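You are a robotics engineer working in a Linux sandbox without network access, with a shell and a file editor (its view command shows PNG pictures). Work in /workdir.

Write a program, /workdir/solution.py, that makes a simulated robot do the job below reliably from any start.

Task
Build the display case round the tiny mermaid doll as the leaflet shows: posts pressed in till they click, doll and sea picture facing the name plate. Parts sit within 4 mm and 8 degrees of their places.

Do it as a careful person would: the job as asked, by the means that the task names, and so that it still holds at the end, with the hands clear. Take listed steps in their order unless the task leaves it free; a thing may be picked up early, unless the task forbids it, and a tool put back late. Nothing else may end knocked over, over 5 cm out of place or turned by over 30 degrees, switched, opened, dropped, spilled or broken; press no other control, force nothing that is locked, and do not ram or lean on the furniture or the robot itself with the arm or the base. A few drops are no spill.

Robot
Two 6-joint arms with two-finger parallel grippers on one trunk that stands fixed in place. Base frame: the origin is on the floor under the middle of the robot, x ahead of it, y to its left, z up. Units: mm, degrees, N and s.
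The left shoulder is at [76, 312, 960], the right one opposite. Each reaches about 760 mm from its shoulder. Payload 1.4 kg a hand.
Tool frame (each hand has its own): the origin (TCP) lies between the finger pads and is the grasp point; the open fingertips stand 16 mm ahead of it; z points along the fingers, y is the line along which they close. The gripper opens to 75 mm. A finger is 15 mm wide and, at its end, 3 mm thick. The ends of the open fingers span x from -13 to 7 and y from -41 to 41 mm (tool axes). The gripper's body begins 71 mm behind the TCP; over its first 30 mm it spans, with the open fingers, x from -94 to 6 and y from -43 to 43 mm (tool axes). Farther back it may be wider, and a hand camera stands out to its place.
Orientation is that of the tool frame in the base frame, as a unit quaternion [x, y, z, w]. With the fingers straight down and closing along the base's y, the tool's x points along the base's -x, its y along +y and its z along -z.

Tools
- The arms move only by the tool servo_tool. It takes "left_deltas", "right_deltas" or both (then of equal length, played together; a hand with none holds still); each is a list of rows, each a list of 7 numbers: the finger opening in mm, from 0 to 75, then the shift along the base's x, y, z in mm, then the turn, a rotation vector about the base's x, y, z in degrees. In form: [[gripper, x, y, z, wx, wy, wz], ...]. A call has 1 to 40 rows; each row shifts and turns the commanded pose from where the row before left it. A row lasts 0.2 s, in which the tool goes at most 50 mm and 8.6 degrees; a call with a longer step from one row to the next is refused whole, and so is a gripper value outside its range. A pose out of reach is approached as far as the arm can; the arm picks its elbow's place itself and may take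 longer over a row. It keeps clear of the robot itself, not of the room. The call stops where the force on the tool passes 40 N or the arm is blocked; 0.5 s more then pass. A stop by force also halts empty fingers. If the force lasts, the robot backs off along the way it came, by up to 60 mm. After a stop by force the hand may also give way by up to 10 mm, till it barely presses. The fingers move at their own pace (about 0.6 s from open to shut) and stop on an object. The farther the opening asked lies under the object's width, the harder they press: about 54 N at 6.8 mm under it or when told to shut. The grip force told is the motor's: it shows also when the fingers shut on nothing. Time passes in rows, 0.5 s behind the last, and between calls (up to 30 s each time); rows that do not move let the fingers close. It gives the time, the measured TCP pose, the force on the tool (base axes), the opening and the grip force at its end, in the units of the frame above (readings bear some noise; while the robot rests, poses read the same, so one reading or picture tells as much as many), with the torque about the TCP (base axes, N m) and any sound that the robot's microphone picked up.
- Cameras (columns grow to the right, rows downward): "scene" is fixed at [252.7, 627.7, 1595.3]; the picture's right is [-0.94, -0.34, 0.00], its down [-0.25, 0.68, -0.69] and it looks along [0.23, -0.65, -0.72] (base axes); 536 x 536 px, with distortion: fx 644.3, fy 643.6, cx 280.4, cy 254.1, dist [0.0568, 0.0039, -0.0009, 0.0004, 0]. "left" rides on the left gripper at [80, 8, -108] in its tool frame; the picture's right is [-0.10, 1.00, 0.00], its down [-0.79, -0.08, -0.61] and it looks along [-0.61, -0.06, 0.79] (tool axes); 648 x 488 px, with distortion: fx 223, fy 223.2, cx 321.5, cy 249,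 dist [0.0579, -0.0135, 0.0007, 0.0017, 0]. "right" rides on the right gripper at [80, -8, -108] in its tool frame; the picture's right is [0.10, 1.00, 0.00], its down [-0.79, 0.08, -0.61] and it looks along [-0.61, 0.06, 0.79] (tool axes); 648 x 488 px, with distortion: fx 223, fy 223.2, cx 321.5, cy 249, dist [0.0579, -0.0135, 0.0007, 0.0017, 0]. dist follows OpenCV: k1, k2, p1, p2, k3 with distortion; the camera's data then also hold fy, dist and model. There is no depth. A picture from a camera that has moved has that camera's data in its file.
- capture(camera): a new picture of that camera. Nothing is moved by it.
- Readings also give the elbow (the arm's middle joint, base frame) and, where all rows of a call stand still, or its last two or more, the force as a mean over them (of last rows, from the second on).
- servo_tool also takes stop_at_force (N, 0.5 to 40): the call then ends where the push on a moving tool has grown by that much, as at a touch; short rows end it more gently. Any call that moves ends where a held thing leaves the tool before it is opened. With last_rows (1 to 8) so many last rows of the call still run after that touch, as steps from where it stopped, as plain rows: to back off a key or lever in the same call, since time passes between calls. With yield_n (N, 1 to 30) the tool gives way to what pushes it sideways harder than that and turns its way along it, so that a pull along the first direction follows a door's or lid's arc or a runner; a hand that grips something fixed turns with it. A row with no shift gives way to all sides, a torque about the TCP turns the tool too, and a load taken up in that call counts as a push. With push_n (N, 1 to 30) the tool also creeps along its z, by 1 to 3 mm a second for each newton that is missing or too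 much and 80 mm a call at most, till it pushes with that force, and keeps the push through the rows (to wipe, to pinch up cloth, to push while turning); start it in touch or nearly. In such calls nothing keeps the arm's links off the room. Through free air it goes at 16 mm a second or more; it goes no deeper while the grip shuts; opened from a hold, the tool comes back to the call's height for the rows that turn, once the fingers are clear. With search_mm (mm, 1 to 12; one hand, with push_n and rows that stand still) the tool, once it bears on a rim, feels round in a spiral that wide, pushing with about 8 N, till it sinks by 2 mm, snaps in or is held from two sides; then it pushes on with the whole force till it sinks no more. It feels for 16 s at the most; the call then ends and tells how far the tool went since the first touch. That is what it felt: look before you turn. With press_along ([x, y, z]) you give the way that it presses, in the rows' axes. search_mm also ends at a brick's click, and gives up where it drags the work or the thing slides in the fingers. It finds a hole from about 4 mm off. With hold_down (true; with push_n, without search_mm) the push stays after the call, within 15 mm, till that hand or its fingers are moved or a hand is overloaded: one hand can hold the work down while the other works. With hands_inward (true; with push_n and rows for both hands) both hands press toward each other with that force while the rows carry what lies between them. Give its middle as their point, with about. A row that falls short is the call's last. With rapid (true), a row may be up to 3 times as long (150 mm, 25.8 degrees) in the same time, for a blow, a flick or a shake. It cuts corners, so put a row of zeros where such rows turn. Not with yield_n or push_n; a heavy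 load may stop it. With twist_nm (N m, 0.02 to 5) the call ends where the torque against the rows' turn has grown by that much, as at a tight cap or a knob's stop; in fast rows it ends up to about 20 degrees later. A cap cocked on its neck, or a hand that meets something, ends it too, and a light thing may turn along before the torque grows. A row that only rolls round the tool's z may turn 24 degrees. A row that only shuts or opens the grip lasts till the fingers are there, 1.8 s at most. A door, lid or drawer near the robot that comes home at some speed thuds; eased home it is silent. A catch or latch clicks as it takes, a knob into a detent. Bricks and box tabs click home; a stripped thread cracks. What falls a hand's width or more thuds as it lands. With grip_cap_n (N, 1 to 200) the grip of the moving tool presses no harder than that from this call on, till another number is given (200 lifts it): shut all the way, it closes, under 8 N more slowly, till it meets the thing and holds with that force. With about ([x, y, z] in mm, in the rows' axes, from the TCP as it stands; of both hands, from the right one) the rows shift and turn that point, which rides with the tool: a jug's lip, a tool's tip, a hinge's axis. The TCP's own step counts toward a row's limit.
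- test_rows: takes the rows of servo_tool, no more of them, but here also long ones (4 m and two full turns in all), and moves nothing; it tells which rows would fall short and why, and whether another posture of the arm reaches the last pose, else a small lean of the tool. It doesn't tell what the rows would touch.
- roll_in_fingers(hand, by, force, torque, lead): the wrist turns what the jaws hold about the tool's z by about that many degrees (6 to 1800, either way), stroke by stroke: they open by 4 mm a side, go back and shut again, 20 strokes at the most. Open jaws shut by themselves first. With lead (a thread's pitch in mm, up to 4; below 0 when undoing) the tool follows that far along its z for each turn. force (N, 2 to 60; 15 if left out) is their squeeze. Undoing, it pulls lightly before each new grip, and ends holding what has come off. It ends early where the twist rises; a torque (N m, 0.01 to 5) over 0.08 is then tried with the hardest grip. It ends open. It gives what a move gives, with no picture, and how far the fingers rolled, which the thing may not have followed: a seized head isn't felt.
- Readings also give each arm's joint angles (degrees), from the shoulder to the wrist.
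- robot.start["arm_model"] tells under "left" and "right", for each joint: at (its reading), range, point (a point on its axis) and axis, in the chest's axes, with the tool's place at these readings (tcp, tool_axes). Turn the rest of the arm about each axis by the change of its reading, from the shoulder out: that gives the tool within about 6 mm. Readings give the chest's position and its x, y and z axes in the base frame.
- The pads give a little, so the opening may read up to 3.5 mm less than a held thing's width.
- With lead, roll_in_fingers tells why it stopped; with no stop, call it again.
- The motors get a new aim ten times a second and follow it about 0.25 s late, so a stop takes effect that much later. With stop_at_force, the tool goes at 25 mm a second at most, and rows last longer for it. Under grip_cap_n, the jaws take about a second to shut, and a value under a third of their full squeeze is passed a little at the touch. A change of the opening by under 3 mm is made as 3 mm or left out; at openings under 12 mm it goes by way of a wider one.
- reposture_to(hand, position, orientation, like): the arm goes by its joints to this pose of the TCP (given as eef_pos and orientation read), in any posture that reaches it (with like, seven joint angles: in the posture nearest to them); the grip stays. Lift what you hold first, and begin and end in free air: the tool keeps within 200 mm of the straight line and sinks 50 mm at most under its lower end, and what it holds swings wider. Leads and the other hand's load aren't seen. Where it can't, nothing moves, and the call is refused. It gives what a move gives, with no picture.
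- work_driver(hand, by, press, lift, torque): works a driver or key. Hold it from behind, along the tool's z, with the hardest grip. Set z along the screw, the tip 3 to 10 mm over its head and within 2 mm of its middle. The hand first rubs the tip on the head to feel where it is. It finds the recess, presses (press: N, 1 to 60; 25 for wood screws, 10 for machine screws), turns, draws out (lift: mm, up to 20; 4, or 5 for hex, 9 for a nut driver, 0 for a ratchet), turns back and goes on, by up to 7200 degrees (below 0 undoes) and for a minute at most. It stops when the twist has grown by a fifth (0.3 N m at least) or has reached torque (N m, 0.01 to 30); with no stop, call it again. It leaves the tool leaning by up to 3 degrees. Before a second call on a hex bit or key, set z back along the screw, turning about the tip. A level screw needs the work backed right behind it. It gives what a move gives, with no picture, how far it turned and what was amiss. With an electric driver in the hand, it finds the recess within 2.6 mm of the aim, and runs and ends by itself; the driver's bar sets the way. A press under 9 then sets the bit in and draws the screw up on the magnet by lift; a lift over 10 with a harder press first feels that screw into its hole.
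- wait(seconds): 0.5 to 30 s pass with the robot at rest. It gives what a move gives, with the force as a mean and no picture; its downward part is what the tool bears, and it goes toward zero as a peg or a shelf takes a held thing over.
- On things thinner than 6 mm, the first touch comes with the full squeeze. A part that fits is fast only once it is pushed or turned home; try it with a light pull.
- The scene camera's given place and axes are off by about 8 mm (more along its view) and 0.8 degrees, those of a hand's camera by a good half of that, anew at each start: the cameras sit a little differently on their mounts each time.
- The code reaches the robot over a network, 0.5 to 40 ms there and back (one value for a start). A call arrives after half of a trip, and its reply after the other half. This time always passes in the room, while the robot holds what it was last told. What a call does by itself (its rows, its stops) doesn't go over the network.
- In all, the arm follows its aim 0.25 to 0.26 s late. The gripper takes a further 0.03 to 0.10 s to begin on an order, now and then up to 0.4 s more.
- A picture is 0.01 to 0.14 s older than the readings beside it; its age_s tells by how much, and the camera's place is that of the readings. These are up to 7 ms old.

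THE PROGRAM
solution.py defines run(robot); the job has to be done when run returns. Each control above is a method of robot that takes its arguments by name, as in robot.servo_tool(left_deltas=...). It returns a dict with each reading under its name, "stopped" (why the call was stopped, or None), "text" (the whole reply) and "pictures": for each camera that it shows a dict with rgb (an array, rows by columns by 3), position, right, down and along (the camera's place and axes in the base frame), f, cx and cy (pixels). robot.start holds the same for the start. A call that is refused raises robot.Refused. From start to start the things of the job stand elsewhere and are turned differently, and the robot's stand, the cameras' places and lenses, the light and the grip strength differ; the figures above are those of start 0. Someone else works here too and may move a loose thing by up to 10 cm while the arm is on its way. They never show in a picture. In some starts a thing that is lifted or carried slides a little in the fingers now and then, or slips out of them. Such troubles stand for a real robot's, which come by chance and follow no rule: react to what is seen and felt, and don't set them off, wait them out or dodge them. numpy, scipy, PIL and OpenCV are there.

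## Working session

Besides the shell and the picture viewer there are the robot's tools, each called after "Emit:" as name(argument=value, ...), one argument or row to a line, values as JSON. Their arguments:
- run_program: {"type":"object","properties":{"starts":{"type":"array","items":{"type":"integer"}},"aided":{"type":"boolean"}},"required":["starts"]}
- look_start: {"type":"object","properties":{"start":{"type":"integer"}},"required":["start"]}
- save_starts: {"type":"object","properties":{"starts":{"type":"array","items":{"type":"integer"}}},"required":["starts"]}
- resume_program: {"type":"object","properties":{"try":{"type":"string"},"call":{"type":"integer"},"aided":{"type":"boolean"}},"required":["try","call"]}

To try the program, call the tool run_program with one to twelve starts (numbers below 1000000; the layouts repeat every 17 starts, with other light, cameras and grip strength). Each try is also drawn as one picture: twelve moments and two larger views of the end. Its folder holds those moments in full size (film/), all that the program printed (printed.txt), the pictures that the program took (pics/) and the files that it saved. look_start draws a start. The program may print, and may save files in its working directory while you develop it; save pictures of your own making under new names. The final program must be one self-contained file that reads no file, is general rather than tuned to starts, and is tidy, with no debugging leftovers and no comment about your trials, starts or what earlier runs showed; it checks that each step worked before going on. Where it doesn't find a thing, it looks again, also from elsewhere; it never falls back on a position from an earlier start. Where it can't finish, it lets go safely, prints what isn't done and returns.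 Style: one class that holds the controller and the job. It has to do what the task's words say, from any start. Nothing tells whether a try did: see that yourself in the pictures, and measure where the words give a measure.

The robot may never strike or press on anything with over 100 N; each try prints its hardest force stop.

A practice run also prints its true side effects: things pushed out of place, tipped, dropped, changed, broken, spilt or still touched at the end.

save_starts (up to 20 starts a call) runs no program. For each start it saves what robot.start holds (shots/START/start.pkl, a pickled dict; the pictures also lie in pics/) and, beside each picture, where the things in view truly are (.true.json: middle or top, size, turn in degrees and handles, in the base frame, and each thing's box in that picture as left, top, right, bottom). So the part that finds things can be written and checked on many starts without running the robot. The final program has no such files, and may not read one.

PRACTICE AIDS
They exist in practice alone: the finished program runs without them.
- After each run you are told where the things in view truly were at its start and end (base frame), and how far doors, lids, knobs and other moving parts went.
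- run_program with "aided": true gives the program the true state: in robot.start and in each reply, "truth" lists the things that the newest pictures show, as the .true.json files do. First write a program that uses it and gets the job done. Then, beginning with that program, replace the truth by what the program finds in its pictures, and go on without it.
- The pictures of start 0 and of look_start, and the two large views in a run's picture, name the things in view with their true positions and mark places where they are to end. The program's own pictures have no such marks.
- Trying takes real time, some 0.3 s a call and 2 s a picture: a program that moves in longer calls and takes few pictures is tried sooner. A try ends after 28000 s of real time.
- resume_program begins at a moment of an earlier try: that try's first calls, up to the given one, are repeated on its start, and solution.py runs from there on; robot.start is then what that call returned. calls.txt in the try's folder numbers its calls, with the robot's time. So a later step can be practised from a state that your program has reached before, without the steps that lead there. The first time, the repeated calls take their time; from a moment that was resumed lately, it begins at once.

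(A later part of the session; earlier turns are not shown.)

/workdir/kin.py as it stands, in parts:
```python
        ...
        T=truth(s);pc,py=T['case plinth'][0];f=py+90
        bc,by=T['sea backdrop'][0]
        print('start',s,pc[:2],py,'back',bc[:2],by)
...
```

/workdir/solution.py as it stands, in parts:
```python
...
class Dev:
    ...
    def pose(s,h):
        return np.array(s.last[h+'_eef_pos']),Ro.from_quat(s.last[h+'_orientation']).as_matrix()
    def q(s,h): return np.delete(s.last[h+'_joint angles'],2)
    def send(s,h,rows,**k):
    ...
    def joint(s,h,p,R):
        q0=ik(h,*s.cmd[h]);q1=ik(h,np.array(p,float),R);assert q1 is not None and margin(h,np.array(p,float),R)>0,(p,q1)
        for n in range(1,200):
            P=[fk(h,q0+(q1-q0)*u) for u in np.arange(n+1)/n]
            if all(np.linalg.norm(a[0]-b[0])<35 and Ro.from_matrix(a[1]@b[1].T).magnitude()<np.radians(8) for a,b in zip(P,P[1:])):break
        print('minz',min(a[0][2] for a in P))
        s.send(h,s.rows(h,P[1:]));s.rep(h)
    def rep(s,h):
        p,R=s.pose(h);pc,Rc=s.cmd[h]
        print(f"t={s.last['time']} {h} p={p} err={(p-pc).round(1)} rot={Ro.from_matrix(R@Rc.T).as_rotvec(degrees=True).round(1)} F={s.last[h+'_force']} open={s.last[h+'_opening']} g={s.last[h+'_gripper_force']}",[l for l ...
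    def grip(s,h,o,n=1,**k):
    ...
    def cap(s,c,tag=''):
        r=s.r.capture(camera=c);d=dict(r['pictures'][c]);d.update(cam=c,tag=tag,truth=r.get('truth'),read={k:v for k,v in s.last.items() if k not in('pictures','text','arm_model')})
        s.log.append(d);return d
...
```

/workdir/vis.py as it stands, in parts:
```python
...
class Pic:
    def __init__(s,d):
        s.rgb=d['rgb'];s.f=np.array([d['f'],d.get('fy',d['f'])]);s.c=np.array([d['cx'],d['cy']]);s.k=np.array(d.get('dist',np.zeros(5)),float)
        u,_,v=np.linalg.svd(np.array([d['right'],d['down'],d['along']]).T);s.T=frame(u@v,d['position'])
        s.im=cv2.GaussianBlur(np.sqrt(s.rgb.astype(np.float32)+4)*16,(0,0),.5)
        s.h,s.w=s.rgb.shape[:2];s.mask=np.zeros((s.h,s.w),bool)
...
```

```bash
cd /workdir
mkdir -p src; cat > src/a_head.py <<'E'
"""Builds the display case round the mermaid doll, in the leaflet's order.

The hand cameras track the edges of the known parts. One Kalman filter holds where the parts are
(on the table, in their holders or in a hand) and how each arm and camera differs from its readings.
Lengths are in mm, angles in degrees and poses are 4 x 4 matrices.
"""
from types import SimpleNamespace as Record

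import cv2
import numpy as np
from scipy.spatial.transform import Rotation

UP = np.array([0.0, 0.0, 1.0])
TABLE = 730.0

# The arm's six moving joints: limits, half the width of their friction band, and the band's middle.
JOINT_LOW = np.array([-148.0, -88, 14, -88, 2, -118])
JOINT_HIGH = np.array([173.0, 118, 175, 88, 178, 118])
FRICTION = np.array([0.3, 1.3, 0.85, 0.85, 0.72, 0.55])
DROOP = np.array([0.0, 0.1, 0.1, 0.1, 0.0, 0.0])
UPPER_ARM, FOREARM, WRIST, HAND = 264.0, np.array([-60.0, 0, 245]), 73.95, np.array([44.0, 0, 166.35])

# Layout of an arm's errors in the filter, with their usual sizes.
OFFSET, MOUNT, SAG, RISE, PLAY = slice(0, 6), slice(6, 12), slice(12, 15), 15, slice(16, 22)
PLAY_SPREAD = np.array([0.15, 0.06, 0.08, 0.08, 0.1, 0.06])
ARM_SPREAD = np.r_[[1.2] * 6, 4, 4, 5, [0.4] * 3, 0.04, 0.15, 0.3, 4, PLAY_SPREAD]
USUAL_SAG = np.array([0.04, 0.3, 0.85])

# A finger's outline as its hand's camera sees it (tool axes; y is counted from the pad).
FINGER = np.array([[6.9, 21.2, -45.4], [6.6, 7.5, -12.0], [6.4, 2.7, 15.65],
                   [5.2, 0.4, 16.4], [-6.3, -0.3, 13.7], [-47.2, 2.1, -31.9]])

# The kit. A thing's origin is in the middle of its underside and its front looks along its -y.
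PLINTH_TOP, HOLE_PITCH, RECESS_DEPTH = 22.0, 50.0, 4.0
POST_LENGTH, TENON = 126.0, 11.0
PANE_WIDTH, PANE_HEIGHT = 91.0, 113.0
CASE_TOP = PLINTH_TOP + POST_LENGTH - TENON


# ---------------------------------------------------------------- geometry

def frame(turn=np.eye(3), place=(0, 0, 0)):
    pose = np.eye(4)
    pose[:3, :3], pose[:3, 3] = turn, place
    return pose


def shift(x=0.0, y=0.0, z=0.0):
    return frame(place=(x, y, z))


def spin(x=0.0, y=0.0, z=0.0):
    return frame(cv2.Rodrigues(np.radians([x, y, z]))[0])


def twist(step):
    """The pose that is shifted by step[:3] and turned by the rotation vector step[3:]."""
    return frame(cv2.Rodrigues(np.radians(step[3:6]))[0], step[:3])


def untwist(pose):
    return np.r_[pose[:3, 3], Rotation.from_matrix(pose[:3, :3]).as_rotvec(degrees=True)]


def inv(pose):
    return frame(pose[:3, :3].T, -pose[:3, :3].T @ pose[:3, 3])


def carry(pose, points):
    return np.asarray(points, float) @ pose[:3, :3].T + pose[:3, 3]


def gap(start, end):
    """Shift and turn from one pose to another, in the axes that both are given in."""
    return untwist(frame(end[:3, :3] @ start[:3, :3].T, end[:3, 3] - start[:3, 3]))


def stepped(pose, step):
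    """The pose after a shift and a turn about its own origin, in the axes that it is given in."""
    return frame(twist(step)[:3, :3] @ pose[:3, :3], pose[:3, 3] + step[:3])


def heading(pose):
    return np.degrees(np.arctan2(pose[1, 0], pose[0, 0]))


def wrap(angle, period=360):
    return (angle + period / 2) % period - period / 2


def norm(vectors):
    return np.linalg.norm(vectors, axis=-1)


def hand_pose(place, azimuth, lean):
    """Fingers leaning from straight down toward the azimuth, closing level, the camera trailing."""
    return shift(*place) @ spin(z=azimuth) @ spin(y=180 - lean)


# ---------------------------------------------------------------- kinematics (side: left -1, right 1)

def chain(side, joints):
    """The tool's pose and the places of shoulder, elbow and the two wrist joints."""
    pose = shift(60, -300 * side, 960) @ spin(z=side * joints[0]) @ shift(20)
    places = [pose[:3, 3]]
    for angle, link in zip(joints[1:4], ((0, 0, UPPER_ARM), FOREARM, (0, 0, WRIST))):
        pose = pose @ spin(y=angle) @ shift(*link)
        places.append(pose[:3, 3])
    return pose @ spin(x=side * (joints[4] - 90)) @ spin(z=side * joints[5]) @ shift(*HAND), np.array(places)


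def solve(side, pose):
    """Joint angles for a tool pose; beyond reach the elbow's angle goes on falling below its limit."""
    wrist = carry(pose, -HAND) - [60, -300 * side, 960]
    azimuth = np.degrees(np.arctan2(wrist[1], wrist[0]))
    local = spin(z=-azimuth) @ pose
    pitch = np.arctan2(local[0, 2], local[2, 2])
    pitch += 2 * np.pi * (pitch < -np.pi / 2)
    yaw = np.degrees(np.arcsin(np.clip(-local[1, 2], -1, 1)))
    roll = heading(spin(x=-yaw) @ spin(y=-np.degrees(pitch)) @ local)
    out, rise = np.hypot(*wrist[:2]) - 20 - WRIST * np.sin(pitch), wrist[2] - WRIST * np.cos(pitch)
    forearm = norm(FOREARM)
    cosine = (out ** 2 + rise ** 2 - UPPER_ARM ** 2 - forearm ** 2) / (2 * UPPER_ARM * forearm)
    bend = np.arccos(max(cosine, -1)) if cosine <= 1 else -np.sqrt(2 * (cosine - 1))
    shoulder = np.arctan2(out, rise) - np.arctan2(forearm * np.sin(bend), UPPER_ARM + forearm * np.cos(bend))
    elbow = bend + np.arctan2(-FOREARM[0], FOREARM[2])
    return np.array([side * azimuth, *np.degrees([shoulder, elbow, pitch - shoulder - elbow]),
                     side * yaw + 90, side * roll])


def joint_room(joints):
    """Degrees to the nearest joint limit; the stretched elbow counts as nearer than it is."""
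    room = np.minimum(joints - JOINT_LOW, JOINT_HIGH - joints)
    return min(room.min(), (joints[2] - JOINT_LOW[2]) / 2)


def bending(side, joints):
    """How the links' weight loads the joints (N m), in one column for each kind of joint."""
    pose, (shoulder, elbow, pitch, wrist) = chain(side, joints)
    level = spin(z=side * joints[0])[:3, 1]
    masses = [(0.9, (shoulder + elbow) / 2), (1.0, (elbow + pitch) / 2), (0.4, (pitch + wrist) / 2),
              (1.0, wrist + pose[:3, :3] @ [10, 0, 60])]
    axes = [level, level, level, side * np.cross(level, wrist - pitch) / WRIST]
    loads = np.zeros((6, 3))
    for j, (place, axis, kind) in enumerate(zip((shoulder, elbow, pitch, wrist), axes, (0, 0, 1, 2))):
        moment = sum(mass * (middle - place) for mass, middle in masses[j:])
        loads[j + 1, kind] = -9.81e-3 * np.cross(moment, UP) @ axis
    return loads


def jacobian(side, joints):
    pose = chain(side, joints)[0]
    return np.array([gap(pose, chain(side, joints + 0.01 * unit)[0]) for unit in np.eye(6)]).T / 0.01


# ---------------------------------------------------------------- shapes

def edge(start, end, face_a, face_b, spacing=4.0, dark=(0, 0, 0)):
    """Points on an edge. Each row: place, direction, the normals of its two faces, the way to its darker side."""
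    start, end = np.asarray(start, float), np.asarray(end, float)
    length = norm(end - start)
    along = (end - start) / length
    inset = min(1.5, length / 4)
    places = start + np.linspace(inset, length - inset, max(2, int(length / spacing)))[:, None] * along
    return np.c_[places, np.tile(np.r_[along, face_a, face_b, dark], (len(places), 1))]


def sides(half_x, half_y):
    """For each side of a rectangle: its normal, its direction and its two ends."""
    half = np.array([half_x, half_y, 0])
    for out, along in (((1, 0, 0), (0, 1, 0)), ((0, 1, 0), (-1, 0, 0)), ((-1, 0, 0), (0, -1, 0)), ((0, -1, 0), (1, 0, 0))):
        out, along = np.array(out, float), np.array(along, float)
        yield out, along, (out - along) * half, (out + along) * half


def box_edges(half_x, half_y, low, high, top=True, bottom=True, spacing=4.0):
    edges = []
    for out, along, a, b in sides(half_x, half_y):
        edges.append(edge(b + low * UP, b + high * UP, out, along, spacing))
        if top:
            edges.append(edge(a + high * UP, b + high * UP, out, UP, spacing))
        if bottom:
            edges.append(edge(a + low * UP, b + low * UP, out, out, spacing))
    return edges


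def ring(radius, height, count=28):
    angle = np.arange(count) * 2 * np.pi / count
    c, s, zero = np.cos(angle), np.sin(angle), 0 * angle
    return np.c_[radius * c, radius * s, zero + height, -s, c, zero, np.tile(np.r_[UP, UP, 0, 0, 0], (count, 1))]


def shape(edges, *boxes, clear=False):
    """Edges to track, and boxes (half x, half y, low, high) that take up room and, unless clear, hide things."""
    return Record(edges=np.vstack(edges), clear=clear,
                  boxes=[(np.array([-x, -y, low], float), np.array([x, y, high], float)) for x, y, low, high in boxes])


def plinth_shape():
    edges = box_edges(67.9, 67.9, 0, PLINTH_TOP) + [ring(17.75, PLINTH_TOP)]
    for _, _, _, corner in sides(HOLE_PITCH, HOLE_PITCH):
        middle = corner + PLINTH_TOP * UP
        edges += [edge(middle + a, middle + b, UP, UP, 2.5, -out) for out, _, a, b in sides(5.3, 5.3)]
    return shape(edges, (68, 68, 0, PLINTH_TOP))


def post_shape():
    edges = box_edges(9, 9, TENON, POST_LENGTH - 4, top=False, bottom=False, spacing=5)
    for out, along, a, b in sides(9, 9):
        for way in (along, -along):
            lip = 9 * out + 1.95 * way
            edges.append(edge(lip + TENON * UP, lip + (POST_LENGTH - 6) * UP, out, out, 6, -way))
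            edges.append(edge(lip + TENON * UP, 9 * (out + way) + TENON * UP, out, out, 2))
    return shape(edges, (9, 9, TENON, POST_LENGTH), (5, 5, 0, TENON))


def pane_shape(clear):
    return shape(box_edges(PANE_WIDTH / 2 - 0.1, 1.5, 0, PANE_HEIGHT - 0.1), (PANE_WIDTH / 2, 1.5, 0, PANE_HEIGHT), clear=clear)


def finger_shape(opening):
    edges = []
    for way in (-1, 1):
        line = (FINGER + [0, opening / 2, 0]) * [1, way, 1]
        edges += [edge(a, b, (0.6, 0, -0.8), (0.6, 0, -0.8), 3) for a, b in zip(line, line[1:])]
    return shape(edges)


SHAPES = {
    "plinth": plinth_shape(),
    "block": shape(box_edges(35.8, 44.9, 0, 17.5), (36, 45, 0, 18)),
    "rack": shape(box_edges(53.1, 84.1, 0, 19.8), (53, 84, 0, 20)),
    "lid": shape(box_edges(65.85, 65.85, 0.5, 13.9), (66, 66, 0, 14), (11, 11, 14, 39)),
    "doll": shape([ring(17, 8)], (17, 17, 0, 8), (15, 11, 8, 72), (10, 11, 72, 97)),
    "post": post_shape(),
    "pane": pane_shape(True),
    "backdrop": pane_shape(False),
}


# ---------------------------------------------------------------- pictures

def picture(data):
    """A camera's picture with its lens, its reported pose and a copy in which dark and light edges weigh alike."""
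    u, _, v = np.linalg.svd(np.array([data["right"], data["down"], data["along"]]).T)
    rgb = np.asarray(data["rgb"])
    return Record(rgb=rgb, told=frame(u @ v, data["position"]), size=np.array(rgb.shape[1::-1]),
                  focal=np.array([data["f"], data.get("fy", data["f"])]), middle=np.array([data["cx"], data["cy"]]),
                  dist=np.array(data.get("dist", np.zeros(5)), float), masked=np.zeros(rgb.shape[:2], np.uint8),
                  soft=cv2.GaussianBlur(16 * np.sqrt(rgb.astype(np.float32) + 4), (0, 0), 0.5))


def project(pic, points):
    """Pixels of points that are given in the camera's axes."""
    depth = np.maximum(points[..., 2], 1e-3)
    x, y = np.clip(points[..., 0] / depth, -1.9, 1.9), np.clip(points[..., 1] / depth, -1.5, 1.5)
    k1, k2, p1, p2, k3 = pic.dist
    r = x * x + y * y
    gain = 1 + r * (k1 + r * (k2 + r * k3))
    return np.stack([x * gain + 2 * p1 * x * y + p2 * (r + 2 * x * x),
                     y * gain + p1 * (r + 2 * y * y) + 2 * p2 * x * y], -1) * pic.focal + pic.middle


def in_view(pic, points):
    """Which points (camera axes) fall in the picture and not on the robot's own hand."""
    pixels = project(pic, points)
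    inside = (points[..., 2] > 20) & (pixels > 3).all(-1) & (pixels < pic.size - 4).all(-1)
    cell = np.clip(pixels.round().astype(int), 0, pic.size - 1)
    return inside & (pic.masked[cell[..., 1], cell[..., 0]] == 0)


def sample(image, pixels):
    """The image's values between its pixels."""
    flat = pixels.reshape(-1, 2).astype(np.float32)
    grid = np.resize(flat, (len(flat) // 1000 + 1, 1000, 2))
    values = cv2.remap(image, grid[..., 0], grid[..., 1], cv2.INTER_CUBIC, borderMode=cv2.BORDER_REPLICATE)
    return values.reshape(-1, *image.shape[2:])[:len(flat)].reshape(pixels.shape[:-1] + image.shape[2:])


def behind(eye, points, boxes, pad):
    """Which points lie behind one of the boxes as seen from the eye (all in the boxes' axes)."""
    rays = points - eye
    rays[np.abs(rays) < 1e-9] = 1e-9
    hidden = np.zeros(len(points), bool)
    for low, high in boxes:
        a, b = (low - pad - eye) / rays, (high + pad - eye) / rays
        enter, leave = np.minimum(a, b).max(1), np.maximum(a, b).min(1)
        hidden |= (enter < leave) & (enter < 1) & (leave > 0)
    return hidden


def edge_pixels(pic, pose, edges):
    """Pixel, normal and direction of edge points, and +1 or -1 where the normal is known to point to the dark."""
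    pixels = project(pic, carry(pose, edges[:, :3]))
    along = project(pic, carry(pose, edges[:, :3] + edges[:, 3:6])) - pixels
    along /= norm(along)[:, None] + 1e-9
    across = along[:, ::-1] * [1, -1]
    dark = ((project(pic, carry(pose, edges[:, :3] + edges[:, 12:15])) - pixels) * across).sum(1)
    return pixels, across, along, np.sign(dark.round(3))


def find_edges(pic, pixels, across, along, dark, reach):
    """How far along each normal the likeliest edge lies, and how much it is to be trusted (0 to 1)."""
    steps = np.arange(-reach - 1, reach + 1.01, 0.5)
    line = pixels[:, None] + steps[:, None] * across[:, None]
    profile = sum(sample(pic.soft, line + k * along[:, None]) for k in (-1, 0, 1)) / 3
    slope = profile[:, 2:] - profile[:, :-2]
    strength = norm(slope)
    inner, steps = strength[:, 1:-1], steps[2:-2]
    peak = (inner >= strength[:, :-2]) & (inner > strength[:, 2:]) & (slope.sum(2)[:, 1:-1] * dark[:, None] <= 0)
    score = peak * np.sqrt(inner) * np.exp(-0.5 * (steps / (0.8 * reach)) ** 2)
    row, best = np.arange(len(pixels)), score.argmax(1)
    a, b, c = (strength[row, best + k] for k in range(3))
    found = score[row, best] > 0
    return found * (steps[best] + 0.25 * (a - c) / np.minimum(a - 2 * b + c, -1e-6)), found * np.clip((b - 3) / 8, 0, 1)


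def edge_score(pic, poses, edges):
    """For each of several poses (thing in camera axes), the mean contrast across the edges."""
    poses = np.asarray(poses)
    place = lambda points: np.einsum("nij,kj->nki", poses[:, :3, :3], points) + poses[:, None, :3, 3]
    points = place(edges[:, :3])
    pixels = project(pic, points)
    along = project(pic, place(edges[:, :3] + edges[:, 3:6])) - pixels
    across = along[..., ::-1] * [1, -1] / (norm(along)[..., None] + 1e-9)
    contrast = norm(sample(pic.soft, pixels + 1.2 * across) - sample(pic.soft, pixels - 1.2 * across))
    return (np.minimum(contrast, 25) * in_view(pic, points)).mean(1)


def grid(*axes):
    return np.stack(np.meshgrid(*axes, indexing="ij"), -1).reshape(-1, len(axes))


def span(reach, step):
    return np.arange(-int(reach / step), int(reach / step) + 1) * float(step)


E
cat > src/b_track.py <<'E'
class CaseBuilder:
    """The controller and the job."""

    def __init__(self, robot):
        self.robot = robot
        self.reading = robot.start
        self.cov = np.zeros((0, 0))
        self.things = {}
        self.arms = [self.new_arm("left", -1), self.new_arm("right", 1)]

    # ------------------------------------------------------------ what is known

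    def new_slot(self, spread):
        """Makes room in the filter for quantities with the given uncertainties."""
        slot = np.arange(len(spread)) + len(self.cov)
        self.cov = np.pad(self.cov, (0, len(spread)))
        self.cov[slot, slot] = np.square(spread)
        return slot

    def new_arm(self, name, side):
        arm = Record(name=name, side=side, slot=self.new_slot(ARM_SPREAD), errors=np.zeros(len(ARM_SPREAD)),
                     opening=75.0, held=None, is_arm=True)
        arm.errors[SAG] = USUAL_SAG
        self.read_arm(arm)
        arm.aim = arm.told
        arm.mount = inv(arm.told) @ picture(self.reading["pictures"][name]).told
        return arm

    def read_arm(self, arm):
        arm.joints = np.delete(self.reading[arm.name + "_joint angles"], 2)
        arm.loads = bending(arm.side, arm.joints)
        arm.told = frame(Rotation.from_quat(self.reading[arm.name + "_orientation"]).as_matrix(),
                         self.reading[arm.name + "_eef_pos"])
        arm.width = self.reading[arm.name + "_opening"]
        arm.force = np.array(self.reading[arm.name + "_force"])

    def other(self, arm):
        return self.arms[arm is self.arms[0]]

    def put(self, name, kind, parent, pose, spread, about=np.eye(4)):
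        """Notes that a thing is at a pose in its parent (None: the room), forgetting where it was before."""
        if name not in self.things:
            self.things[name] = Record(name=name, kind=kind, shape=SHAPES[kind], slot=self.new_slot(np.zeros(6)),
                                       is_arm=False, built=False)
        thing = self.things[name]
        thing.parent, thing.pose = parent, pose
        self.cov[thing.slot] = self.cov[:, thing.slot] = 0
        self.loosen(thing, spread, about)
        return thing

    def loosen(self, thing, spread, about=np.eye(4)):
        """Allows for the thing's having moved by so much along and round the axes of a frame given in its own."""
        ways = np.array([untwist(about @ twist(0.01 * unit) @ inv(about)) for unit in np.eye(6)]).T / 0.01
        self.cov[np.ix_(thing.slot, thing.slot)] += ways @ np.diag(np.square(spread) + 1e-6) @ ways.T

    def where(self, item, change=None):
        """The true pose of a thing or of an arm's tool, optionally after a change of the filter's state."""
        if item is None:
            return np.eye(4)
        if item.is_arm:
            errors = item.errors if change is None else item.errors + change[item.slot]
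            joints = item.joints + errors[OFFSET] + item.loads @ errors[SAG] + errors[PLAY]
            return shift(z=errors[RISE]) @ chain(item.side, joints)[0]
        pose = self.where(item.parent, change) @ item.pose
        return pose if change is None else pose @ twist(change[item.slot])

    def lens(self, arm, change=None):
        """The camera's true pose in the tool frame."""
        return arm.mount @ twist((arm.errors if change is None else arm.errors + change[arm.slot])[MOUNT])

    def camera(self, arm, change=None):
        return self.where(arm, change) @ self.lens(arm, change)

    def slots(self, item):
        if item is None:
            return []
        return list(item.slot) + ([] if item.is_arm else self.slots(item.parent))

    def sensitivity(self, pose_of, slots):
        """How a pose, in its own axes, changes with the filter's state."""
        back, result = inv(pose_of(None)), np.zeros((6, len(self.cov)))
        for slot in set(slots):
            change = np.zeros(len(self.cov))
            change[slot] = 0.01
            result[:, slot] = untwist(back @ pose_of(change)) / 0.01
        return result

    def accept(self, change, cov):
        self.cov = (cov + cov.T) / 2
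        for arm in self.arms:
            arm.errors = arm.errors + change[arm.slot]
        for thing in self.things.values():
            thing.pose = thing.pose @ twist(change[thing.slot])

    # ------------------------------------------------------------ tracking

    def snap(self, arm):
        """A picture from a hand's camera, with that hand masked."""
        pic = picture(self.robot.capture(camera=arm.name)["pictures"][arm.name])
        pic.arm = arm
        self.mask_hand(pic)
        return pic

    def mask_hand(self, pic):
        back = inv(self.lens(pic.arm))
        body = [(x, y, z) for x in (-94, 12) for y in (-62, 0, 62) for z in (-66, -110)]
        finger = np.r_[FINGER, [[7, 30, -70], [-90, 30, -70], [-90, 0, -70], [7, 0, -70]]]
        pic.masked[:] = 0
        for points in [body] + [(finger + [0, pic.arm.width / 2, 0]) * [1, way, 1] for way in (-1, 1)]:
            pixels = project(pic, carry(back, points))
            cv2.fillConvexPoly(pic.masked, cv2.convexHull(pixels.round().astype(np.int32)), 1)
        pic.masked[int(project(pic, carry(back, (12, 0, -90)))[1]):] = 1
        pic.masked = cv2.dilate(pic.masked, np.ones((7, 7), np.uint8))

    def hand_boxes(self, arm):
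        """Boxes in the tool frame that enclose fingers, body, wrist and camera."""
        boxes = [((-96, -48, -105), (10, 48, -68)), ((-90, -40, -290), (0, 40, -100)), ((0, -22, -135), (98, 22, -92))]
        for back, thick, low, high in ((-15, 6, 2, 17), (-33, 10, -16, 2), (-58, 19, -40, -16), (-88, 30, -70, -40)):
            near, far = arm.width / 2, arm.width / 2 + thick
            boxes += [((back, near, low), (8, far, high)), ((back, -far, low), (8, -near, high))]
        return [(np.array(low, float), np.array(high, float)) for low, high in boxes]

    def unhidden(self, pic, camera, points, poses, own=None):
        """Which points of the room the camera has in plain view."""
        seen = in_view(pic, carry(inv(camera), points))
        screens = [(poses[t.name], t.shape.boxes, -0.4 if t is own else 0.2 if own and (t is own.parent or t.parent is own) else 1.0)
                   for t in self.things.values() if not t.shape.clear]
        screens.append((poses["other hand"], self.hand_boxes(self.other(pic.arm)), 2.0))
        for pose, boxes, pad in screens:
            back = inv(pose)
            seen[seen] = ~behind(carry(back, camera[:3, 3]), carry(back, points[seen]), boxes, pad)
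        return seen

    def poses(self, pic, change=None):
        poses = {thing.name: self.where(thing, change) for thing in self.things.values()}
        poses["other hand"] = self.where(self.other(pic.arm), change)
        return poses

    def seen_edges(self, pic, camera, thing, poses):
        edges = thing.shape.edges
        sight = carry(inv(poses[thing.name]), camera[:3, 3]) - edges[:, :3]
        facing = np.maximum((sight * edges[:, 6:9]).sum(1), (sight * edges[:, 9:12]).sum(1)) > 0.03 * norm(sight)
        edges = edges[facing & (norm(sight) < 650)]
        return edges[self.unhidden(pic, camera, carry(poses[thing.name], edges[:, :3]), poses, thing)]

    def fit(self, targets, reaches):
        """Fits the state to edges. Each target has pic, pose_of(change) in camera axes, slots and edges_of(change).

        Gives the change of state and the new covariance, and notes in each target how many edge points
        should show (count) and what share of them were found in their place (share).
        """
        size = len(self.cov)
        change, cov = np.zeros(size), self.cov
        for target in targets:
            target.ways = self.sensitivity(target.pose_of, target.slots)
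        for reach in reaches:
            for target in targets:
                pose, edges = target.pose_of(change), target.edges_of(change)
                pixels, across, along, dark = edge_pixels(target.pic, pose, edges)
                target.miss, target.trust = find_edges(target.pic, pixels, across, along, dark, reach)
                moved = [project(target.pic, carry(pose @ twist(0.01 * unit), edges[:, :3])) for unit in np.eye(6)]
                target.slope = np.stack([((m - pixels) * across).sum(1) / 0.01 for m in moved], 1)
                target.miss = target.miss + target.slope @ (target.ways @ change)
            for scale in np.array([1, 0.6, 0.4, 0.4]) * reach:
                info, pull = np.zeros((size, size)), np.zeros(size)
                for target in targets:
                    left = target.miss - target.slope @ (target.ways @ change)
                    weighted = target.slope.T * (target.trust / (1 + (left / scale) ** 2) ** 2)
                    info += target.ways.T @ (weighted @ target.slope) @ target.ways
                    pull += target.ways.T @ (weighted @ target.miss)
                cov = np.linalg.solve(np.eye(size) + self.cov @ info, self.cov)
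                change = cov @ pull
        for target in targets:
            left = target.miss - target.slope @ (target.ways @ change)
            target.count = len(left)
            target.share = ((np.abs(left) < 0.8) * np.minimum(2 * target.trust, 1)).sum() / max(len(left), 1)
        return change, cov

    def target(self, pic, thing):
        return Record(pic=pic, thing=thing, slots=self.slots(thing) + self.slots(pic.arm),
                      pose_of=lambda change: inv(self.camera(pic.arm, change)) @ self.where(thing, change),
                      edges_of=lambda change: self.seen_edges(pic, self.camera(pic.arm, change), thing, self.poses(pic, change)))

    def calibrate_camera(self, pic):
        """Finds where the camera sits from the outline of its own fingers."""
        arm, edges = pic.arm, finger_shape(pic.arm.width).edges
        pic.masked[:] = 0
        steps = grid(span(13, 1), span(13, 1), span(16, 2))
        best = steps[edge_score(pic, [shift(*-step) @ inv(arm.mount) for step in steps], edges[::2]).argmax()]
        if not arm.errors[MOUNT].any():
            arm.errors[MOUNT][:3] = best
        target = Record(pic=pic, slots=list(arm.slot[MOUNT]), edges_of=lambda change: edges,
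                        pose_of=lambda change: inv(self.lens(arm, change)))
        result = self.fit([target], (3, 2, 1.5))
        if target.share > 0.6:
            self.accept(*result)
        self.mask_hand(pic)
        return target.share > 0.6

    def track(self, pics, reaches=(5, 3, 2, 1.5)):
        """Updates the state from pictures; gives for each thing in view how well it matched (0 to 1)."""
        targets = [self.target(pic, thing) for pic in pics for thing in self.things.values() if thing.kind != "doll"]
        targets = [target for target in targets if len(target.edges_of(None)) >= 12]
        result = self.fit(targets, reaches)
        good = [target for target in targets if target.share > 0.4]
        match = {}
        for name in {target.thing.name for target in targets}:
            own = [target for target in targets if target.thing.name == name]
            match[name] = sum(t.share * t.count for t in own) / max(sum(t.count for t in own), 1)
        self.accept(*(result if len(good) == len(targets) else self.fit(good, reaches)))
        return match

E
cat > src/c_move.py <<'E'
    # ------------------------------------------------------------ moving

    def command(self, arm, rows, **options):
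        """Plays rows on one arm and takes in the readings. Gives why it stopped early, or None."""
        before = [a.joints for a in self.arms]
        for first in range(0, len(rows), 40):
            self.reading = self.robot.servo_tool(**{arm.name + "_deltas": rows[first:first + 40]}, **options)
            if self.reading["stopped"]:
                break
        for a, joints in zip(self.arms, before):
            self.read_arm(a)
            kept = np.exp(-np.abs(a.joints - joints) / 0.3 - 0.1 * (a is arm))
            slot = a.slot[PLAY]
            a.errors[PLAY] *= kept
            self.cov[slot] *= kept[:, None]
            self.cov[:, slot] *= kept
            self.cov[slot, slot] += (1 - kept ** 2) * PLAY_SPREAD ** 2
        return self.reading["stopped"]

    def play(self, arm, aims, rest=1, **options):
        """Leads the arm's aim through poses, a row for each, and then rests for some rows."""
        rows = []
        for aim in list(aims) + [aims[-1] if len(aims) else arm.aim] * rest:
            step = gap(arm.aim, aim)
            count = int(max(norm(step[:3]) / 48, norm(step[3:]) / 8.4)) + 1
            rows += [[float(arm.opening), *map(float, step / count)]] * count
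            arm.aim = aim
        stopped = self.command(arm, rows, **options)
        if stopped:
            arm.aim = arm.told
        return stopped

    def joints_for(self, arm, pose):
        """The readings at which the tool is truly at the pose."""
        joints = solve(arm.side, shift(z=-arm.errors[RISE]) @ pose)
        return joints - arm.errors[OFFSET] - bending(arm.side, joints) @ arm.errors[SAG]

    def follow(self, arm, path, rest=1, **options):
        """Goes through joint readings, aiming ahead of each by the friction of the joints that move."""
        lead = np.clip(solve(arm.side, arm.aim) - arm.joints + DROOP, -FRICTION, FRICTION)
        aims, last = [], arm.joints
        for joints in path:
            share = np.clip(np.abs(joints - last) / 0.3, 0, 1)
            lead = lead + share * (0.9 * FRICTION * np.sign(joints - last) - lead)
            aims.append(chain(arm.side, joints + lead - DROOP)[0])
            last = joints
        return self.play(arm, aims, rest, **options)

    def line(self, arm, start, end, pace=25.0):
        """Joint readings along a straight line of true poses, at so many mm a row."""
        step = gap(start, end)
        count = int(max(norm(step[:3]) / pace, norm(step[3:]) / 6)) + 1
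        return [self.joints_for(arm, stepped(start, step * k / count)) for k in range(1, count + 1)]

    def sweep(self, arm, start, end):
        """Joint readings along a straight line in joint space."""
        middle = chain(arm.side, (start + end) / 2)[0]
        steps = [gap(chain(arm.side, joints)[0], middle) for joints in (start, end)]
        count = int(sum(max(norm(step[:3]) / 32, norm(step[3:]) / 6.5) for step in steps)) + 1
        return [start + (end - start) * k / count for k in range(1, count + 1)]

    def glide(self, arm, pose, pace=25.0, **options):
        return self.follow(arm, self.line(arm, self.where(arm), pose, pace), **options)

    def settle(self, arm, pose, point=(0, 0, 0), within=(1, 1, 1), tries=8):
        """Nudges the joints through their friction till a point of the tool frame is where the pose has it."""
        within = np.r_[within, 0.8, 0.8, 0.8]
        spot = shift(*point)
        for _ in range(tries):
            now = self.where(arm) @ spot
            miss = gap(now, pose @ spot) / within
            if np.abs(miss).max() < 1:
                return True
            base = chain(arm.side, arm.joints)[0] @ spot
            ways = np.array([gap(base, chain(arm.side, arm.joints + 0.01 * unit)[0] @ spot) / within
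                             for unit in np.eye(6)]).T / 0.01
            step = np.linalg.solve(ways.T @ ways + 0.6 * np.eye(6), ways.T @ miss)
            lead = solve(arm.side, arm.aim) - arm.joints + DROOP
            way = np.sign(step) * (np.abs(step) > 0.06)
            lead = np.where(way == 0, lead, way * np.maximum(way * lead, 0.65 * FRICTION))
            self.play(arm, [chain(arm.side, arm.joints + 0.85 * step + lead - DROOP)[0]])
        return np.abs(gap(self.where(arm) @ spot, pose @ spot) / within).max() < 1

    def set_fingers(self, arm, opening, rest=1, **options):
        arm.opening = opening
        self.play(arm, [], rest, **options)

E
cat > src/dev_base.py <<'E'

import pickle, os, sys, time
np.set_printoptions(precision=2, suppress=True, linewidth=200)
LOG = open('log.txt', 'w')
def say(*a): print(*a, file=LOG, flush=True)
class Dev(CaseBuilder):
    shots = 0
    def state(s): return {k: v for k, v in s.__dict__.items() if k not in ('robot', 'reading')}
    def snap(s, arm):
        pic = super().snap(arm); s.shots += 1; pic.n = s.shots; pic.call = s.robot._n
        pickle.dump((s.state(), {k: v for k, v in pic.__dict__.items() if k not in ('soft',)}), open(f'shot{pic.n:03d}.pkl', 'wb'))
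        return pic
    def overlay(s, pic):
        z = 2; im = cv2.resize((255 * (pic.rgb / 255.) ** .65).astype(np.uint8), None, fx=z, fy=z, interpolation=cv2.INTER_CUBIC)
        C = s.camera(pic.arm); P = s.poses(pic)
        for t in s.things.values():
            e = s.seen_edges(pic, C, t, P)
            for u in (project(pic, carry(inv(C) @ P[t.name], e[:, :3])) + .5) * z - .5:
                cv2.circle(im, tuple(int(round(a * 8)) for a in u), 5, (255, 0, 0) if t.parent is not None and t.parent.is_arm else (0, 255, 0), -1, cv2.LINE_AA, 3)
        return im
    def track(s, pics, *a, **k):
        m = super().track(pics, *a, **k)
        say('  track', [(p.arm.name[0], getattr(p, 'n', 0)) for p in pics], ' '.join(f'{n}:{v:.2f}' for n, v in sorted(m.items())))
        for p in pics: cv2.imwrite(f'ov{getattr(p, "n", 0):03d}.jpg', s.overlay(p)[:, :, ::-1], [1, 90])
        return m
    def command(s, arm, rows, **o):
        r = super().command(arm, rows, **o)
        extra = [l for l in s.reading['text'].split('\n') if not l.startswith(('left', 'right', 'time', 'chest'))]
        say(f"   #{s.robot._n} t={s.reading['time']} {arm.name[0]} n={len(rows)} {o or ''} p={s.where(arm)[:3,3].round(1)} lag={gap(arm.told, arm.aim).round(1)} F={arm.force} w={arm.width}", *extra, r or '')
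        return r
    def checkpoint(s, name):
        pickle.dump(s.state(), open(f'ck_{name}.pkl', 'wb')); say('CHECKPOINT', name, 'call', s.robot._n)
    def truth(s, name):
        return [t for t in s.reading.get('truth') or [] if t['name'] == name]
E
cat > mk2.sh <<'E'
#!/bin/bash
cd /workdir; cat src/[a-c]_*.py $(ls src/[d-y]_*.py 2>/dev/null) "$@" > solution.py; python3 -m py_compile solution.py
E
chmod +x mk2.sh
cat > src/dev_e1.py <<'E'
def truth_init(b, T):
    g = lambda n: [shift(*t['centre'][:2], TABLE) @ spin(z=t['yaw']) for t in T if t['name'] == n][0]
    pl = (2, 2, 0, 0, 0, 1)
    b.put('plinth', 'plinth', None, g('case plinth'), pl); b.put('lid', 'lid', None, g('case lid'), pl); b.put('doll', 'doll', None, g('tiny mermaid doll'), pl)
    blk = b.put('block', 'block', None, g('post block'), pl); rk = b.put('rack', 'rack', None, g('slotted block'), pl)
    for i, (x, y) in enumerate(((-22, -28), (22, -28), (-22, 28), (22, 28))): b.put(f'post{i}', 'post', blk, shift(x, y, 6.5), (.2, .2, .2, .5, .5, 1))
    for i, y in enumerate((-67.5, -22.5, 22.5)): b.put(f'pane{i}', 'pane', rk, shift(0, y, 4.8), (.5, .2, .1, .7, .1, .2))
    b.put('backdrop', 'backdrop', rk, shift(0, 67.5, 4.8), (.5, .2, .1, .7, .1, .2))
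def go(b, arm, pose): b.follow(arm, b.sweep(arm, arm.joints, b.joints_for(arm, pose)), 2)
def run(robot):
    b = Dev(robot); L, R = b.arms
    truth_init(b, robot.start['truth'])
    for a in b.arms:
        p = b.snap(a); say(b.calibrate_camera(p), a.errors[MOUNT]); b.track([p], (12, 8, 5, 3, 2, 1.5))
    for a, pose in ((R, hand_pose((400, -100, 950), 10, 15)), (R, hand_pose((400, -60, 940), 60, 20)), (R, hand_pose((440, -120, 930), -30, 25)), (L, hand_pose((380, 200, 950), -20, 15)), (L, hand_pose((400, 150, 940), -70, 20))):
        go(b, a, pose); b.track([b.snap(a)], (8, 5, 3, 2, 1.5)); say(a.errors)
    post = b.things['post0']; P = b.where(post); az = heading(P) + 90; lean = 35
    G = hand_pose(carry(P, (0, 0, POST_LENGTH - 18)), az, lean)
    R.opening = 34; go(b, R, shift(z=50) @ G); b.track([b.snap(R)]); b.settle(R, shift(z=50) @ G, within=(1.5, 1.5, 3))
    b.glide(R, G, 12); b.settle(R, G); b.track([b.snap(R)]); P = b.where(post); G = hand_pose(carry(P, (0, 0, POST_LENGTH - 18)), az, lean); b.settle(R, G)
    say('grasp', untwist(inv(G) @ b.where(R)))
    b.set_fingers(R, 0); b.loosen(b.things['block'], (1, 1, 0, 0, 0, 1)); b.loosen(post, (.3, .3, .3, 1, 1, 2)); b.track([b.snap(R)])
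    rel = inv(b.where(R)) @ b.where(post); say('rel', untwist(inv(inv(G) @ P) @ rel), carry(rel, (0, 0, 108)))
    b.put('post0', 'post', R, rel, (1.5, .5, 1.5, 1, 2, 1), inv(rel)); b.glide(R, shift(z=135) @ G, 15, rest=2); b.loosen(b.things['block'], (1, 1, 0, 0, 0, 1)); b.track([b.snap(R)])
    say('rel', untwist(inv(rel) @ post.pose), carry(post.pose, (0, 0, 108)))
    H = b.where(b.things['plinth']) @ shift(HOLE_PITCH, HOLE_PITCH, PLINTH_TOP)
    go(b, R, shift(z=115) @ H @ inv(post.pose)); b.glide(R, shift(z=15) @ H @ inv(post.pose), 20, rest=2)
    go(b, L, hand_pose((470, 130, 900), -95, 30))
    for k in range(2):
        b.loosen(post, (.5, .1, .5, .2, .5, .2), inv(post.pose)); b.track([b.snap(R)]); say('own', untwist(inv(rel) @ post.pose)); b.track([b.snap(L)]); say('both', untwist(inv(rel) @ post.pose))
        H = b.where(b.things['plinth']) @ shift(HOLE_PITCH, HOLE_PITCH, PLINTH_TOP); say('tip', untwist(inv(H) @ b.where(post)))
        say(b.settle(R, shift(z=5) @ H @ inv(post.pose), post.pose[:3, 3], (.6, .6, 2))); say('tip', untwist(inv(H) @ b.where(post)))
    b.track([b.snap(R), b.snap(L)]); say('tip', untwist(inv(H) @ b.where(post)))
    b.checkpoint('hover'); print(os.getcwd(), os.listdir('/workdir')[:3] if os.path.exists('/workdir') else None)
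E
./mk2.sh src/dev_base.py src/dev_e1.py
```

```text
(no output)
```

Emit:
run_program(
  starts=[0],
  aided=true,
)

```text
start 0: the program ran to its end; ended at 51 s after 50 calls; force stops 0; side effects: dc post0 is still touched; picture: runs/006_start0/film.png
truly, at the start (base frame, mm): case plinth middle [434.0, 11.0, 741.0], turned -99.0 degrees; sea backdrop middle [563.0, 155.0, 791.0], turned -97.0 degrees; clear pane middle [518.0, 160.0, 791.0], turned -97.0 degrees; clear pane middle [474.0, 165.0, 791.0], turned -97.0 degrees; clear pane middle [429.0, 171.0, 791.0], turned -97.0 degrees; tiny mermaid doll middle [354.0, -130.0, 778.0], turned -67.0 degrees; case lid middle [612.0, -113.0, 749.0], turned -99.0 degrees; grooved post middle [452.0, -93.0, 800.0], turned -89.0 degrees; grooved post middle [508.0, -92.0, 800.0], turned -89.0 degrees; grooved post middle [453.0, -137.0, 800.0], turned -89.0 degrees; grooved post middle [509.0, -136.0, 800.0], turned -89.0 degrees; post block middle [480.0, -115.0, 739.0], turned -89.0 degrees; photo printer middle [579.0, 487.0, 783.0], turned -9.0 degrees; closed laptop middle [550.0, 393.0, 738.0], turned -9.0 degrees; slotted block middle [496.0, 163.0, 740.0], turned -97.0 degrees
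truly, at the end (base frame, mm): case plinth middle [434.0, 11.0, 741.0], turned -99.0 degrees; sea backdrop middle [563.0, 155.0, 791.0], turned -97.0 degrees; clear pane middle [518.0, 160.0, 791.0], turned -97.0 degrees; clear pane middle [474.0, 165.0, 791.0], turned -97.0 degrees; clear pane middle [429.0, 171.0, 791.0], turned -97.0 degrees; tiny mermaid doll middle [354.0, -130.0, 778.0], turned -67.0 degrees; case lid middle [612.0, -113.0, 749.0], turned -99.0 degrees; grooved post middle [476.0, -46.0, 820.0], turned -98.0 degrees; grooved post middle [507.0, -92.0, 800.0], turned -88.0 degrees; grooved post middle [453.0, -137.0, 800.0], turned -88.0 degrees; grooved post middle [509.0, -136.0, 800.0], turned -88.0 degrees; post block middle [480.0, -115.0, 739.0], turned -88.0 degrees; slotted block middle [496.0, 163.0, 740.0], turned -97.0 degrees; closed laptop middle [550.0, 393.0, 738.0], turned -9.0 degrees; display case leaflet middle [840.0, -30.0, 863.0], turned -98.0 degrees; photo printer middle [579.0, 487.0, 783.0], turned -9.0 degrees
/workdir/runs/006_start0 ['geom.pkl', 't1.py', 'src']
```

```bash
cd /workdir; cut -c1-190 runs/006_start0/log.txt | sed 's/  */ /g'
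```

```text
True [-0.55 -0.88 -1.43 0.11 0.14 0.47]
 track [('l', 1)] backdrop:0.90 pane0:0.62 pane1:0.66 pane2:0.70 plinth:0.96 rack:0.94
True [-0.21 1.2 -1.85 -0.2 -0.21 -0.52]
 track [('r', 2)] backdrop:0.60 block:0.90 lid:0.96 pane0:0.95 pane1:0.89 pane2:0.75 plinth:0.99 post0:0.78 post1:0.74 post2:0.72 post3:0.64 rack:0.99
 #4 t=3.2 r n=5 p=[ 400.5 -101.6 947.7] lag=[ 5.7 5. -0.5 -0.3 -1. 0.7] F=[-7.1 -4.3 -3.3] w=75.1 
 track [('r', 3)] backdrop:0.73 block:0.89 lid:1.00 pane0:0.95 pane1:0.88 pane2:0.68 plinth:0.98 post0:0.83 post1:0.91 post2:0.62 post3:0.98 rack:0.98
[-0.45 -0.21 -0.17 0.28 -0.76 -0.73 -0.4 1.26 -1.88 -0.18 -0.14 -0.54 0.04 0.34 0.84 0.85 -0.09 -0.01 0.02 0.03 0.02 -0.02]
 #6 t=6.0 r n=10 p=[400. -60.5 939.7] lag=[-1.9 4. -9.6 0.1 0.8 1.3] F=[-0.3 -1.2 2. ] w=75.1 
 track [('r', 4)] backdrop:0.68 block:0.70 lid:0.79 pane0:0.88 pane1:0.88 pane2:0.74 plinth:1.00 post0:0.86 post1:0.88 post2:0.92 post3:0.79 rack:0.91
[-0.53 -0.37 0.03 0.1 -0.69 -0.79 -0.6 1.63 -2.13 -0.03 -0.07 -0.55 0.04 0.37 0.86 0.32 -0.09 0. 0.03 0.03 0.06 -0.05]
 #8 t=10.3 r n=17 p=[ 438.8 -118.5 929.1] lag=[ 3.3 -4.7 -3.2 -1. 0.4 -1.1] F=[-6.7 -4.4 -2.1] w=75.1 
 track [('r', 5)] backdrop:0.68 block:0.80 lid:1.00 plinth:0.89 post0:0.82 post1:0.98 post2:0.70 post3:0.95 rack:1.00
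[-0.48 -0.27 -0.06 0.19 -0.69 -0.83 -0.64 1.44 -2.07 -0.12 -0.05 -0.56 0.04 0.38 0.86 0.55 0.22 0.01 0.02 0.02 0.01 -0.05]
 #10 t=13.6 l n=13 p=[377.9 198.8 950.8] lag=[ 1.7 -2.3 3.4 -0.2 -1. 0.2] F=[ 6.4 -2.2 2.2] w=75.1 
 track [('l', 6)] backdrop:0.83 block:0.96 lid:0.96 pane0:0.68 pane1:0.83 pane2:0.72 plinth:0.98 post0:0.96 post1:0.83 post2:0.92 post3:0.94 rack:0.86
[-0.3 -0.42 -0.2 -0.56 -0.38 -1.08 -0.97 -1.44 -1.48 -0.18 0.31 0.48 0.05 0.35 0.89 0.49 0.03 -0.02 0.02 0.04 0.06 0.02]
 #12 t=16.5 l n=10 p=[400. 151.6 938.4] lag=[ 2.3 -6. -0.7 -0.8 0. -1.4] F=[-6.3 3.3 -2.4] w=75.1 
 track [('l', 7)] backdrop:0.88 block:0.89 lid:0.99 pane0:0.66 pane1:0.70 pane2:0.78 plinth:0.93 post0:0.74 post1:0.54 post2:0.82 post3:0.68 rack:0.89
[-0.07 -0.64 0.07 -0.79 -0.17 -0.74 -0.64 -0.81 -1.23 0.17 0.18 0.5 0.04 0.32 1.12 0.72 0.06 -0.02 0.05 0.02 0.19 0.07]
 #14 t=18.9 r n=8 p=[454.1 -94.4 893.3] lag=[-1.9 3.5 8.1 1. -1.2 1.1] F=[6. 4. 0.3] w=34.2 
 track [('r', 8)] backdrop:0.76 block:0.90 lid:1.00 pane1:0.69 pane2:0.73 plinth:0.99 post0:0.94 post1:0.90 post3:0.84 rack:0.99
 #16 t=20.1 r n=2 p=[451.9 -97.1 893. ] lag=[-4.9 3.4 6.8 0.9 -0. 0.3] F=[ 7.5 3. -0.4] w=34.2 
 #17 t=21.1 r n=2 p=[451.2 -94.4 893.6] lag=[ 6.5 6.3 16. 1.6 -2.7 -0.3] F=[ 2.5 0. -2.2] w=34.2 
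 #18 t=22.0 r n=2 p=[451.8 -95.4 893.6] lag=[ 8.8 3.2 16.8 1.4 -2.9 -0.7] F=[ 0.7 0.3 -2.7] w=34.2 
 #19 t=23.7 r n=6 p=[452.3 -94.5 845.6] lag=[ -0.7 -3.9 -10.8 -1.1 0.2 -0.1] F=[-0.1 1.5 2.9] w=34.2 
 #20 t=24.6 r n=2 p=[453.2 -93.9 845.1] lag=[ -1.2 -4.6 -11.1 -1.1 0.3 -0.1] F=[-0.6 0.1 3.2] w=34.2 
 track [('r', 9)] backdrop:0.84 block:0.93 lid:1.00 pane1:0.72 pane2:0.81 plinth:1.00 post0:0.96 post1:0.93 post3:0.71 rack:1.00
 #22 t=25.8 r n=2 p=[453.9 -94.1 845.2] lag=[ -1.2 -5.5 -11.4 -1.2 0.5 -0.4] F=[-0.1 0.4 2.5] w=34.2 
 #23 t=26.8 r n=2 p=[452.5 -96. 842.9] lag=[ -6. -8.2 -12.6 -1.8 1.8 -0.4] F=[-0.5 0.2 2.9] w=34.2 
 #24 t=27.7 r n=2 p=[451.6 -96.3 843.1] lag=[ 5.2 2.2 10.3 1. -1. 0. ] F=[-0.7 -0.6 -2.8] w=34.2 
 #25 t=28.6 r n=2 p=[451.6 -96.3 843.1] lag=[ 9.2 4.9 12.9 1.7 -2. 0.1] F=[ 0.5 0.9 -2.7] w=34.2 
 #26 t=29.5 r n=2 p=[454.7 -94.4 846.3] lag=[ 7.5 4.3 11.2 1.6 -1.8 0.1] F=[ 0.1 0.7 -3.1] w=34.2 
 #27 t=30.5 r n=2 p=[454.7 -94.2 846.6] lag=[ 1.5 0.8 4.4 1.3 -0.6 -0. ] F=[3.3 3.7 0. ] w=34.2 
 #28 t=31.4 r n=2 p=[454.4 -94.2 845.8] lag=[-2.2 -2.1 -8.3 -0. 0.9 0.4] F=[-0.2 1.2 2.1] w=34.2 
 #29 t=32.3 r n=2 p=[453.6 -95.7 844.4] lag=[-2.2 -2.1 -8. -0. 0.8 0.3] F=[0.6 2.3 1.3] w=34.2 
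grasp [-0.2 -0.6 0.28 0.1 0.02 0.14]
 #30 t=33.2 r n=1 p=[454.1 -95.1 844.6] lag=[-2.5 -2.4 -8. -0.1 0.9 0.2] F=[-0.4 1. 2.7] w=17.3 
 track [('r', 10)] backdrop:0.82 block:0.88 lid:1.00 pane1:0.68 pane2:0.72 plinth:0.99 post0:0.95 post1:0.93 post3:0.86 rack:0.99
rel [ 0.75 -0.34 -0.08 0.25 -0.26 -1.21] [ 0.71 -0.26 -0.4 ]
 #32 t=36.2 r n=11 p=[453.2 -94.4 979.2] lag=[-0.6 0.9 13.9 1.1 -1.4 0. ] F=[-0.6 -1.1 -4.6] w=17.3 
 track [('r', 11)] backdrop:0.68 block:0.77 lid:1.00 pane0:1.00 pane1:0.82 pane2:0.78 plinth:0.99 post0:0.95 post1:0.95 post2:0.95 post3:0.80 rack:0.97
rel [-0.14 0.41 0.14 0.18 0.05 0.06] [ 0.59 -0.23 -0.48]
 #34 t=37.8 r n=4 p=[475.5 -47.4 972.2] lag=[ 1.9 0.4 -1.1 -0.6 -0.2 -0.7] F=[-5.5 -5.6 -4.2] w=17.3 
 #35 t=39.8 r n=7 p=[476.7 -47.7 871.5] lag=[-0.2 -2.4 -8. -0.8 0.2 -0.7] F=[0.7 0.9 2.9] w=17.3 
 #36 t=41.7 l n=7 p=[469.2 130.1 899.6] lag=[ 1.5 -0.4 -2.8 -0.5 0.9 -0.5] F=[-9.5 1.8 -1.7] w=75.1 
 track [('r', 12)] backdrop:0.67 block:0.90 lid:1.00 pane1:0.69 pane2:0.71 plinth:0.99 post0:0.98 post1:0.97 post2:0.94 post3:0.91 rack:1.00
own [-0.21 0.58 0.18 0.24 0.08 0.13]
 track [('l', 13)] backdrop:0.98 block:0.93 lid:0.99 pane0:0.81 pane1:0.70 pane2:0.83 plinth:0.99 post0:0.75 post1:0.96 post2:0.97 rack:0.82
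both [-0.2 0.1 0.62 -0.08 0.06 0.27]
tip [-0.64 -1.36 12.29 -0.41 -0.06 0.3 ]
 #39 t=43.2 r n=2 p=[478. -48.3 868.3] lag=[ 1.3 -3.7 -8.9 -0.6 -0.1 -1. ] F=[-0.6 0.7 1.9] w=17.3 
 #40 t=44.1 r n=2 p=[478.8 -48. 867.1] lag=[ 0.4 -4.3 -10.9 -0.8 0.1 -0.9] F=[-0.2 -0.7 2.7] w=17.3 
 #41 t=45.0 r n=2 p=[478. -47.2 864. ] lag=[ -1.5 -3.1 -10.2 -0.8 0.3 -0.5] F=[0.4 0.1 2.1] w=17.3 
 #42 t=46.0 r n=2 p=[477.2 -48.9 862. ] lag=[ 1.7 -0.7 6.5 -0.1 -1.2 0.1] F=[4.7 5.5 0. ] w=17.3 
 #43 t=46.9 r n=2 p=[476.8 -48.2 862. ] lag=[ 1.8 -1.1 8.4 -0. -1.4 0.2] F=[ 3.2 3.2 -0.6] w=17.3 
 #44 t=47.8 r n=2 p=[476.9 -48.5 862.1] lag=[ 2.4 -1.5 10.3 0.1 -1.7 0.2] F=[ 3.8 2.8 -1.5] w=17.3 
 #45 t=48.7 r n=2 p=[477.1 -48.4 862.9] lag=[ 2.4 -0.9 12.2 0.2 -1.9 0.2] F=[ 0.9 1.8 -2.3] w=17.3 
True
tip [ 0.33 -0.54 3.44 -0.26 -0.3 -0.15]
 track [('r', 14)] backdrop:0.66 block:0.91 lid:1.00 pane1:0.67 pane2:0.68 plinth:0.98 post0:1.00 post1:0.97 post2:0.95 post3:0.92 rack:0.99
own [-0.26 0.12 0.62 -0.07 0.08 0.33]
 track [('l', 15)] backdrop:0.98 block:0.94 lid:1.00 pane0:0.81 pane1:0.78 pane2:0.83 plinth:0.99 post0:0.74 post1:0.96 post2:0.97 rack:0.82
both [-0.29 0.16 0.56 -0.08 0.08 0.47]
tip [ 0.81 -0.85 1.82 -0.39 -0.37 0.03]
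 #48 t=50.2 r n=2 p=[477.2 -48.9 861.5] lag=[ 2.9 -1. 14.6 0.4 -2.1 0.1] F=[ 4.2 3.5 -1.8] w=17.3 
 #49 t=51.2 r n=2 p=[477.7 -48.5 864.5] lag=[ 2.2 -0.4 14.5 0.4 -2.1 0.1] F=[ 3.6 2.5 -1.6] w=17.3 
True
tip [ 0.19 0.39 4.98 -0.06 -0.17 -0.01]
 track [('r', 16), ('l', 17)] backdrop:0.75 block:0.92 lid:0.98 pane0:0.78 pane1:0.69 pane2:0.76 plinth:0.99 post0:0.85 post1:0.98 post2:0.97 post3:0.91 rack:0.91
tip [ 0.33 0.31 4.5 -0.13 -0.21 0.03]
CHECKPOINT hover call 51
```

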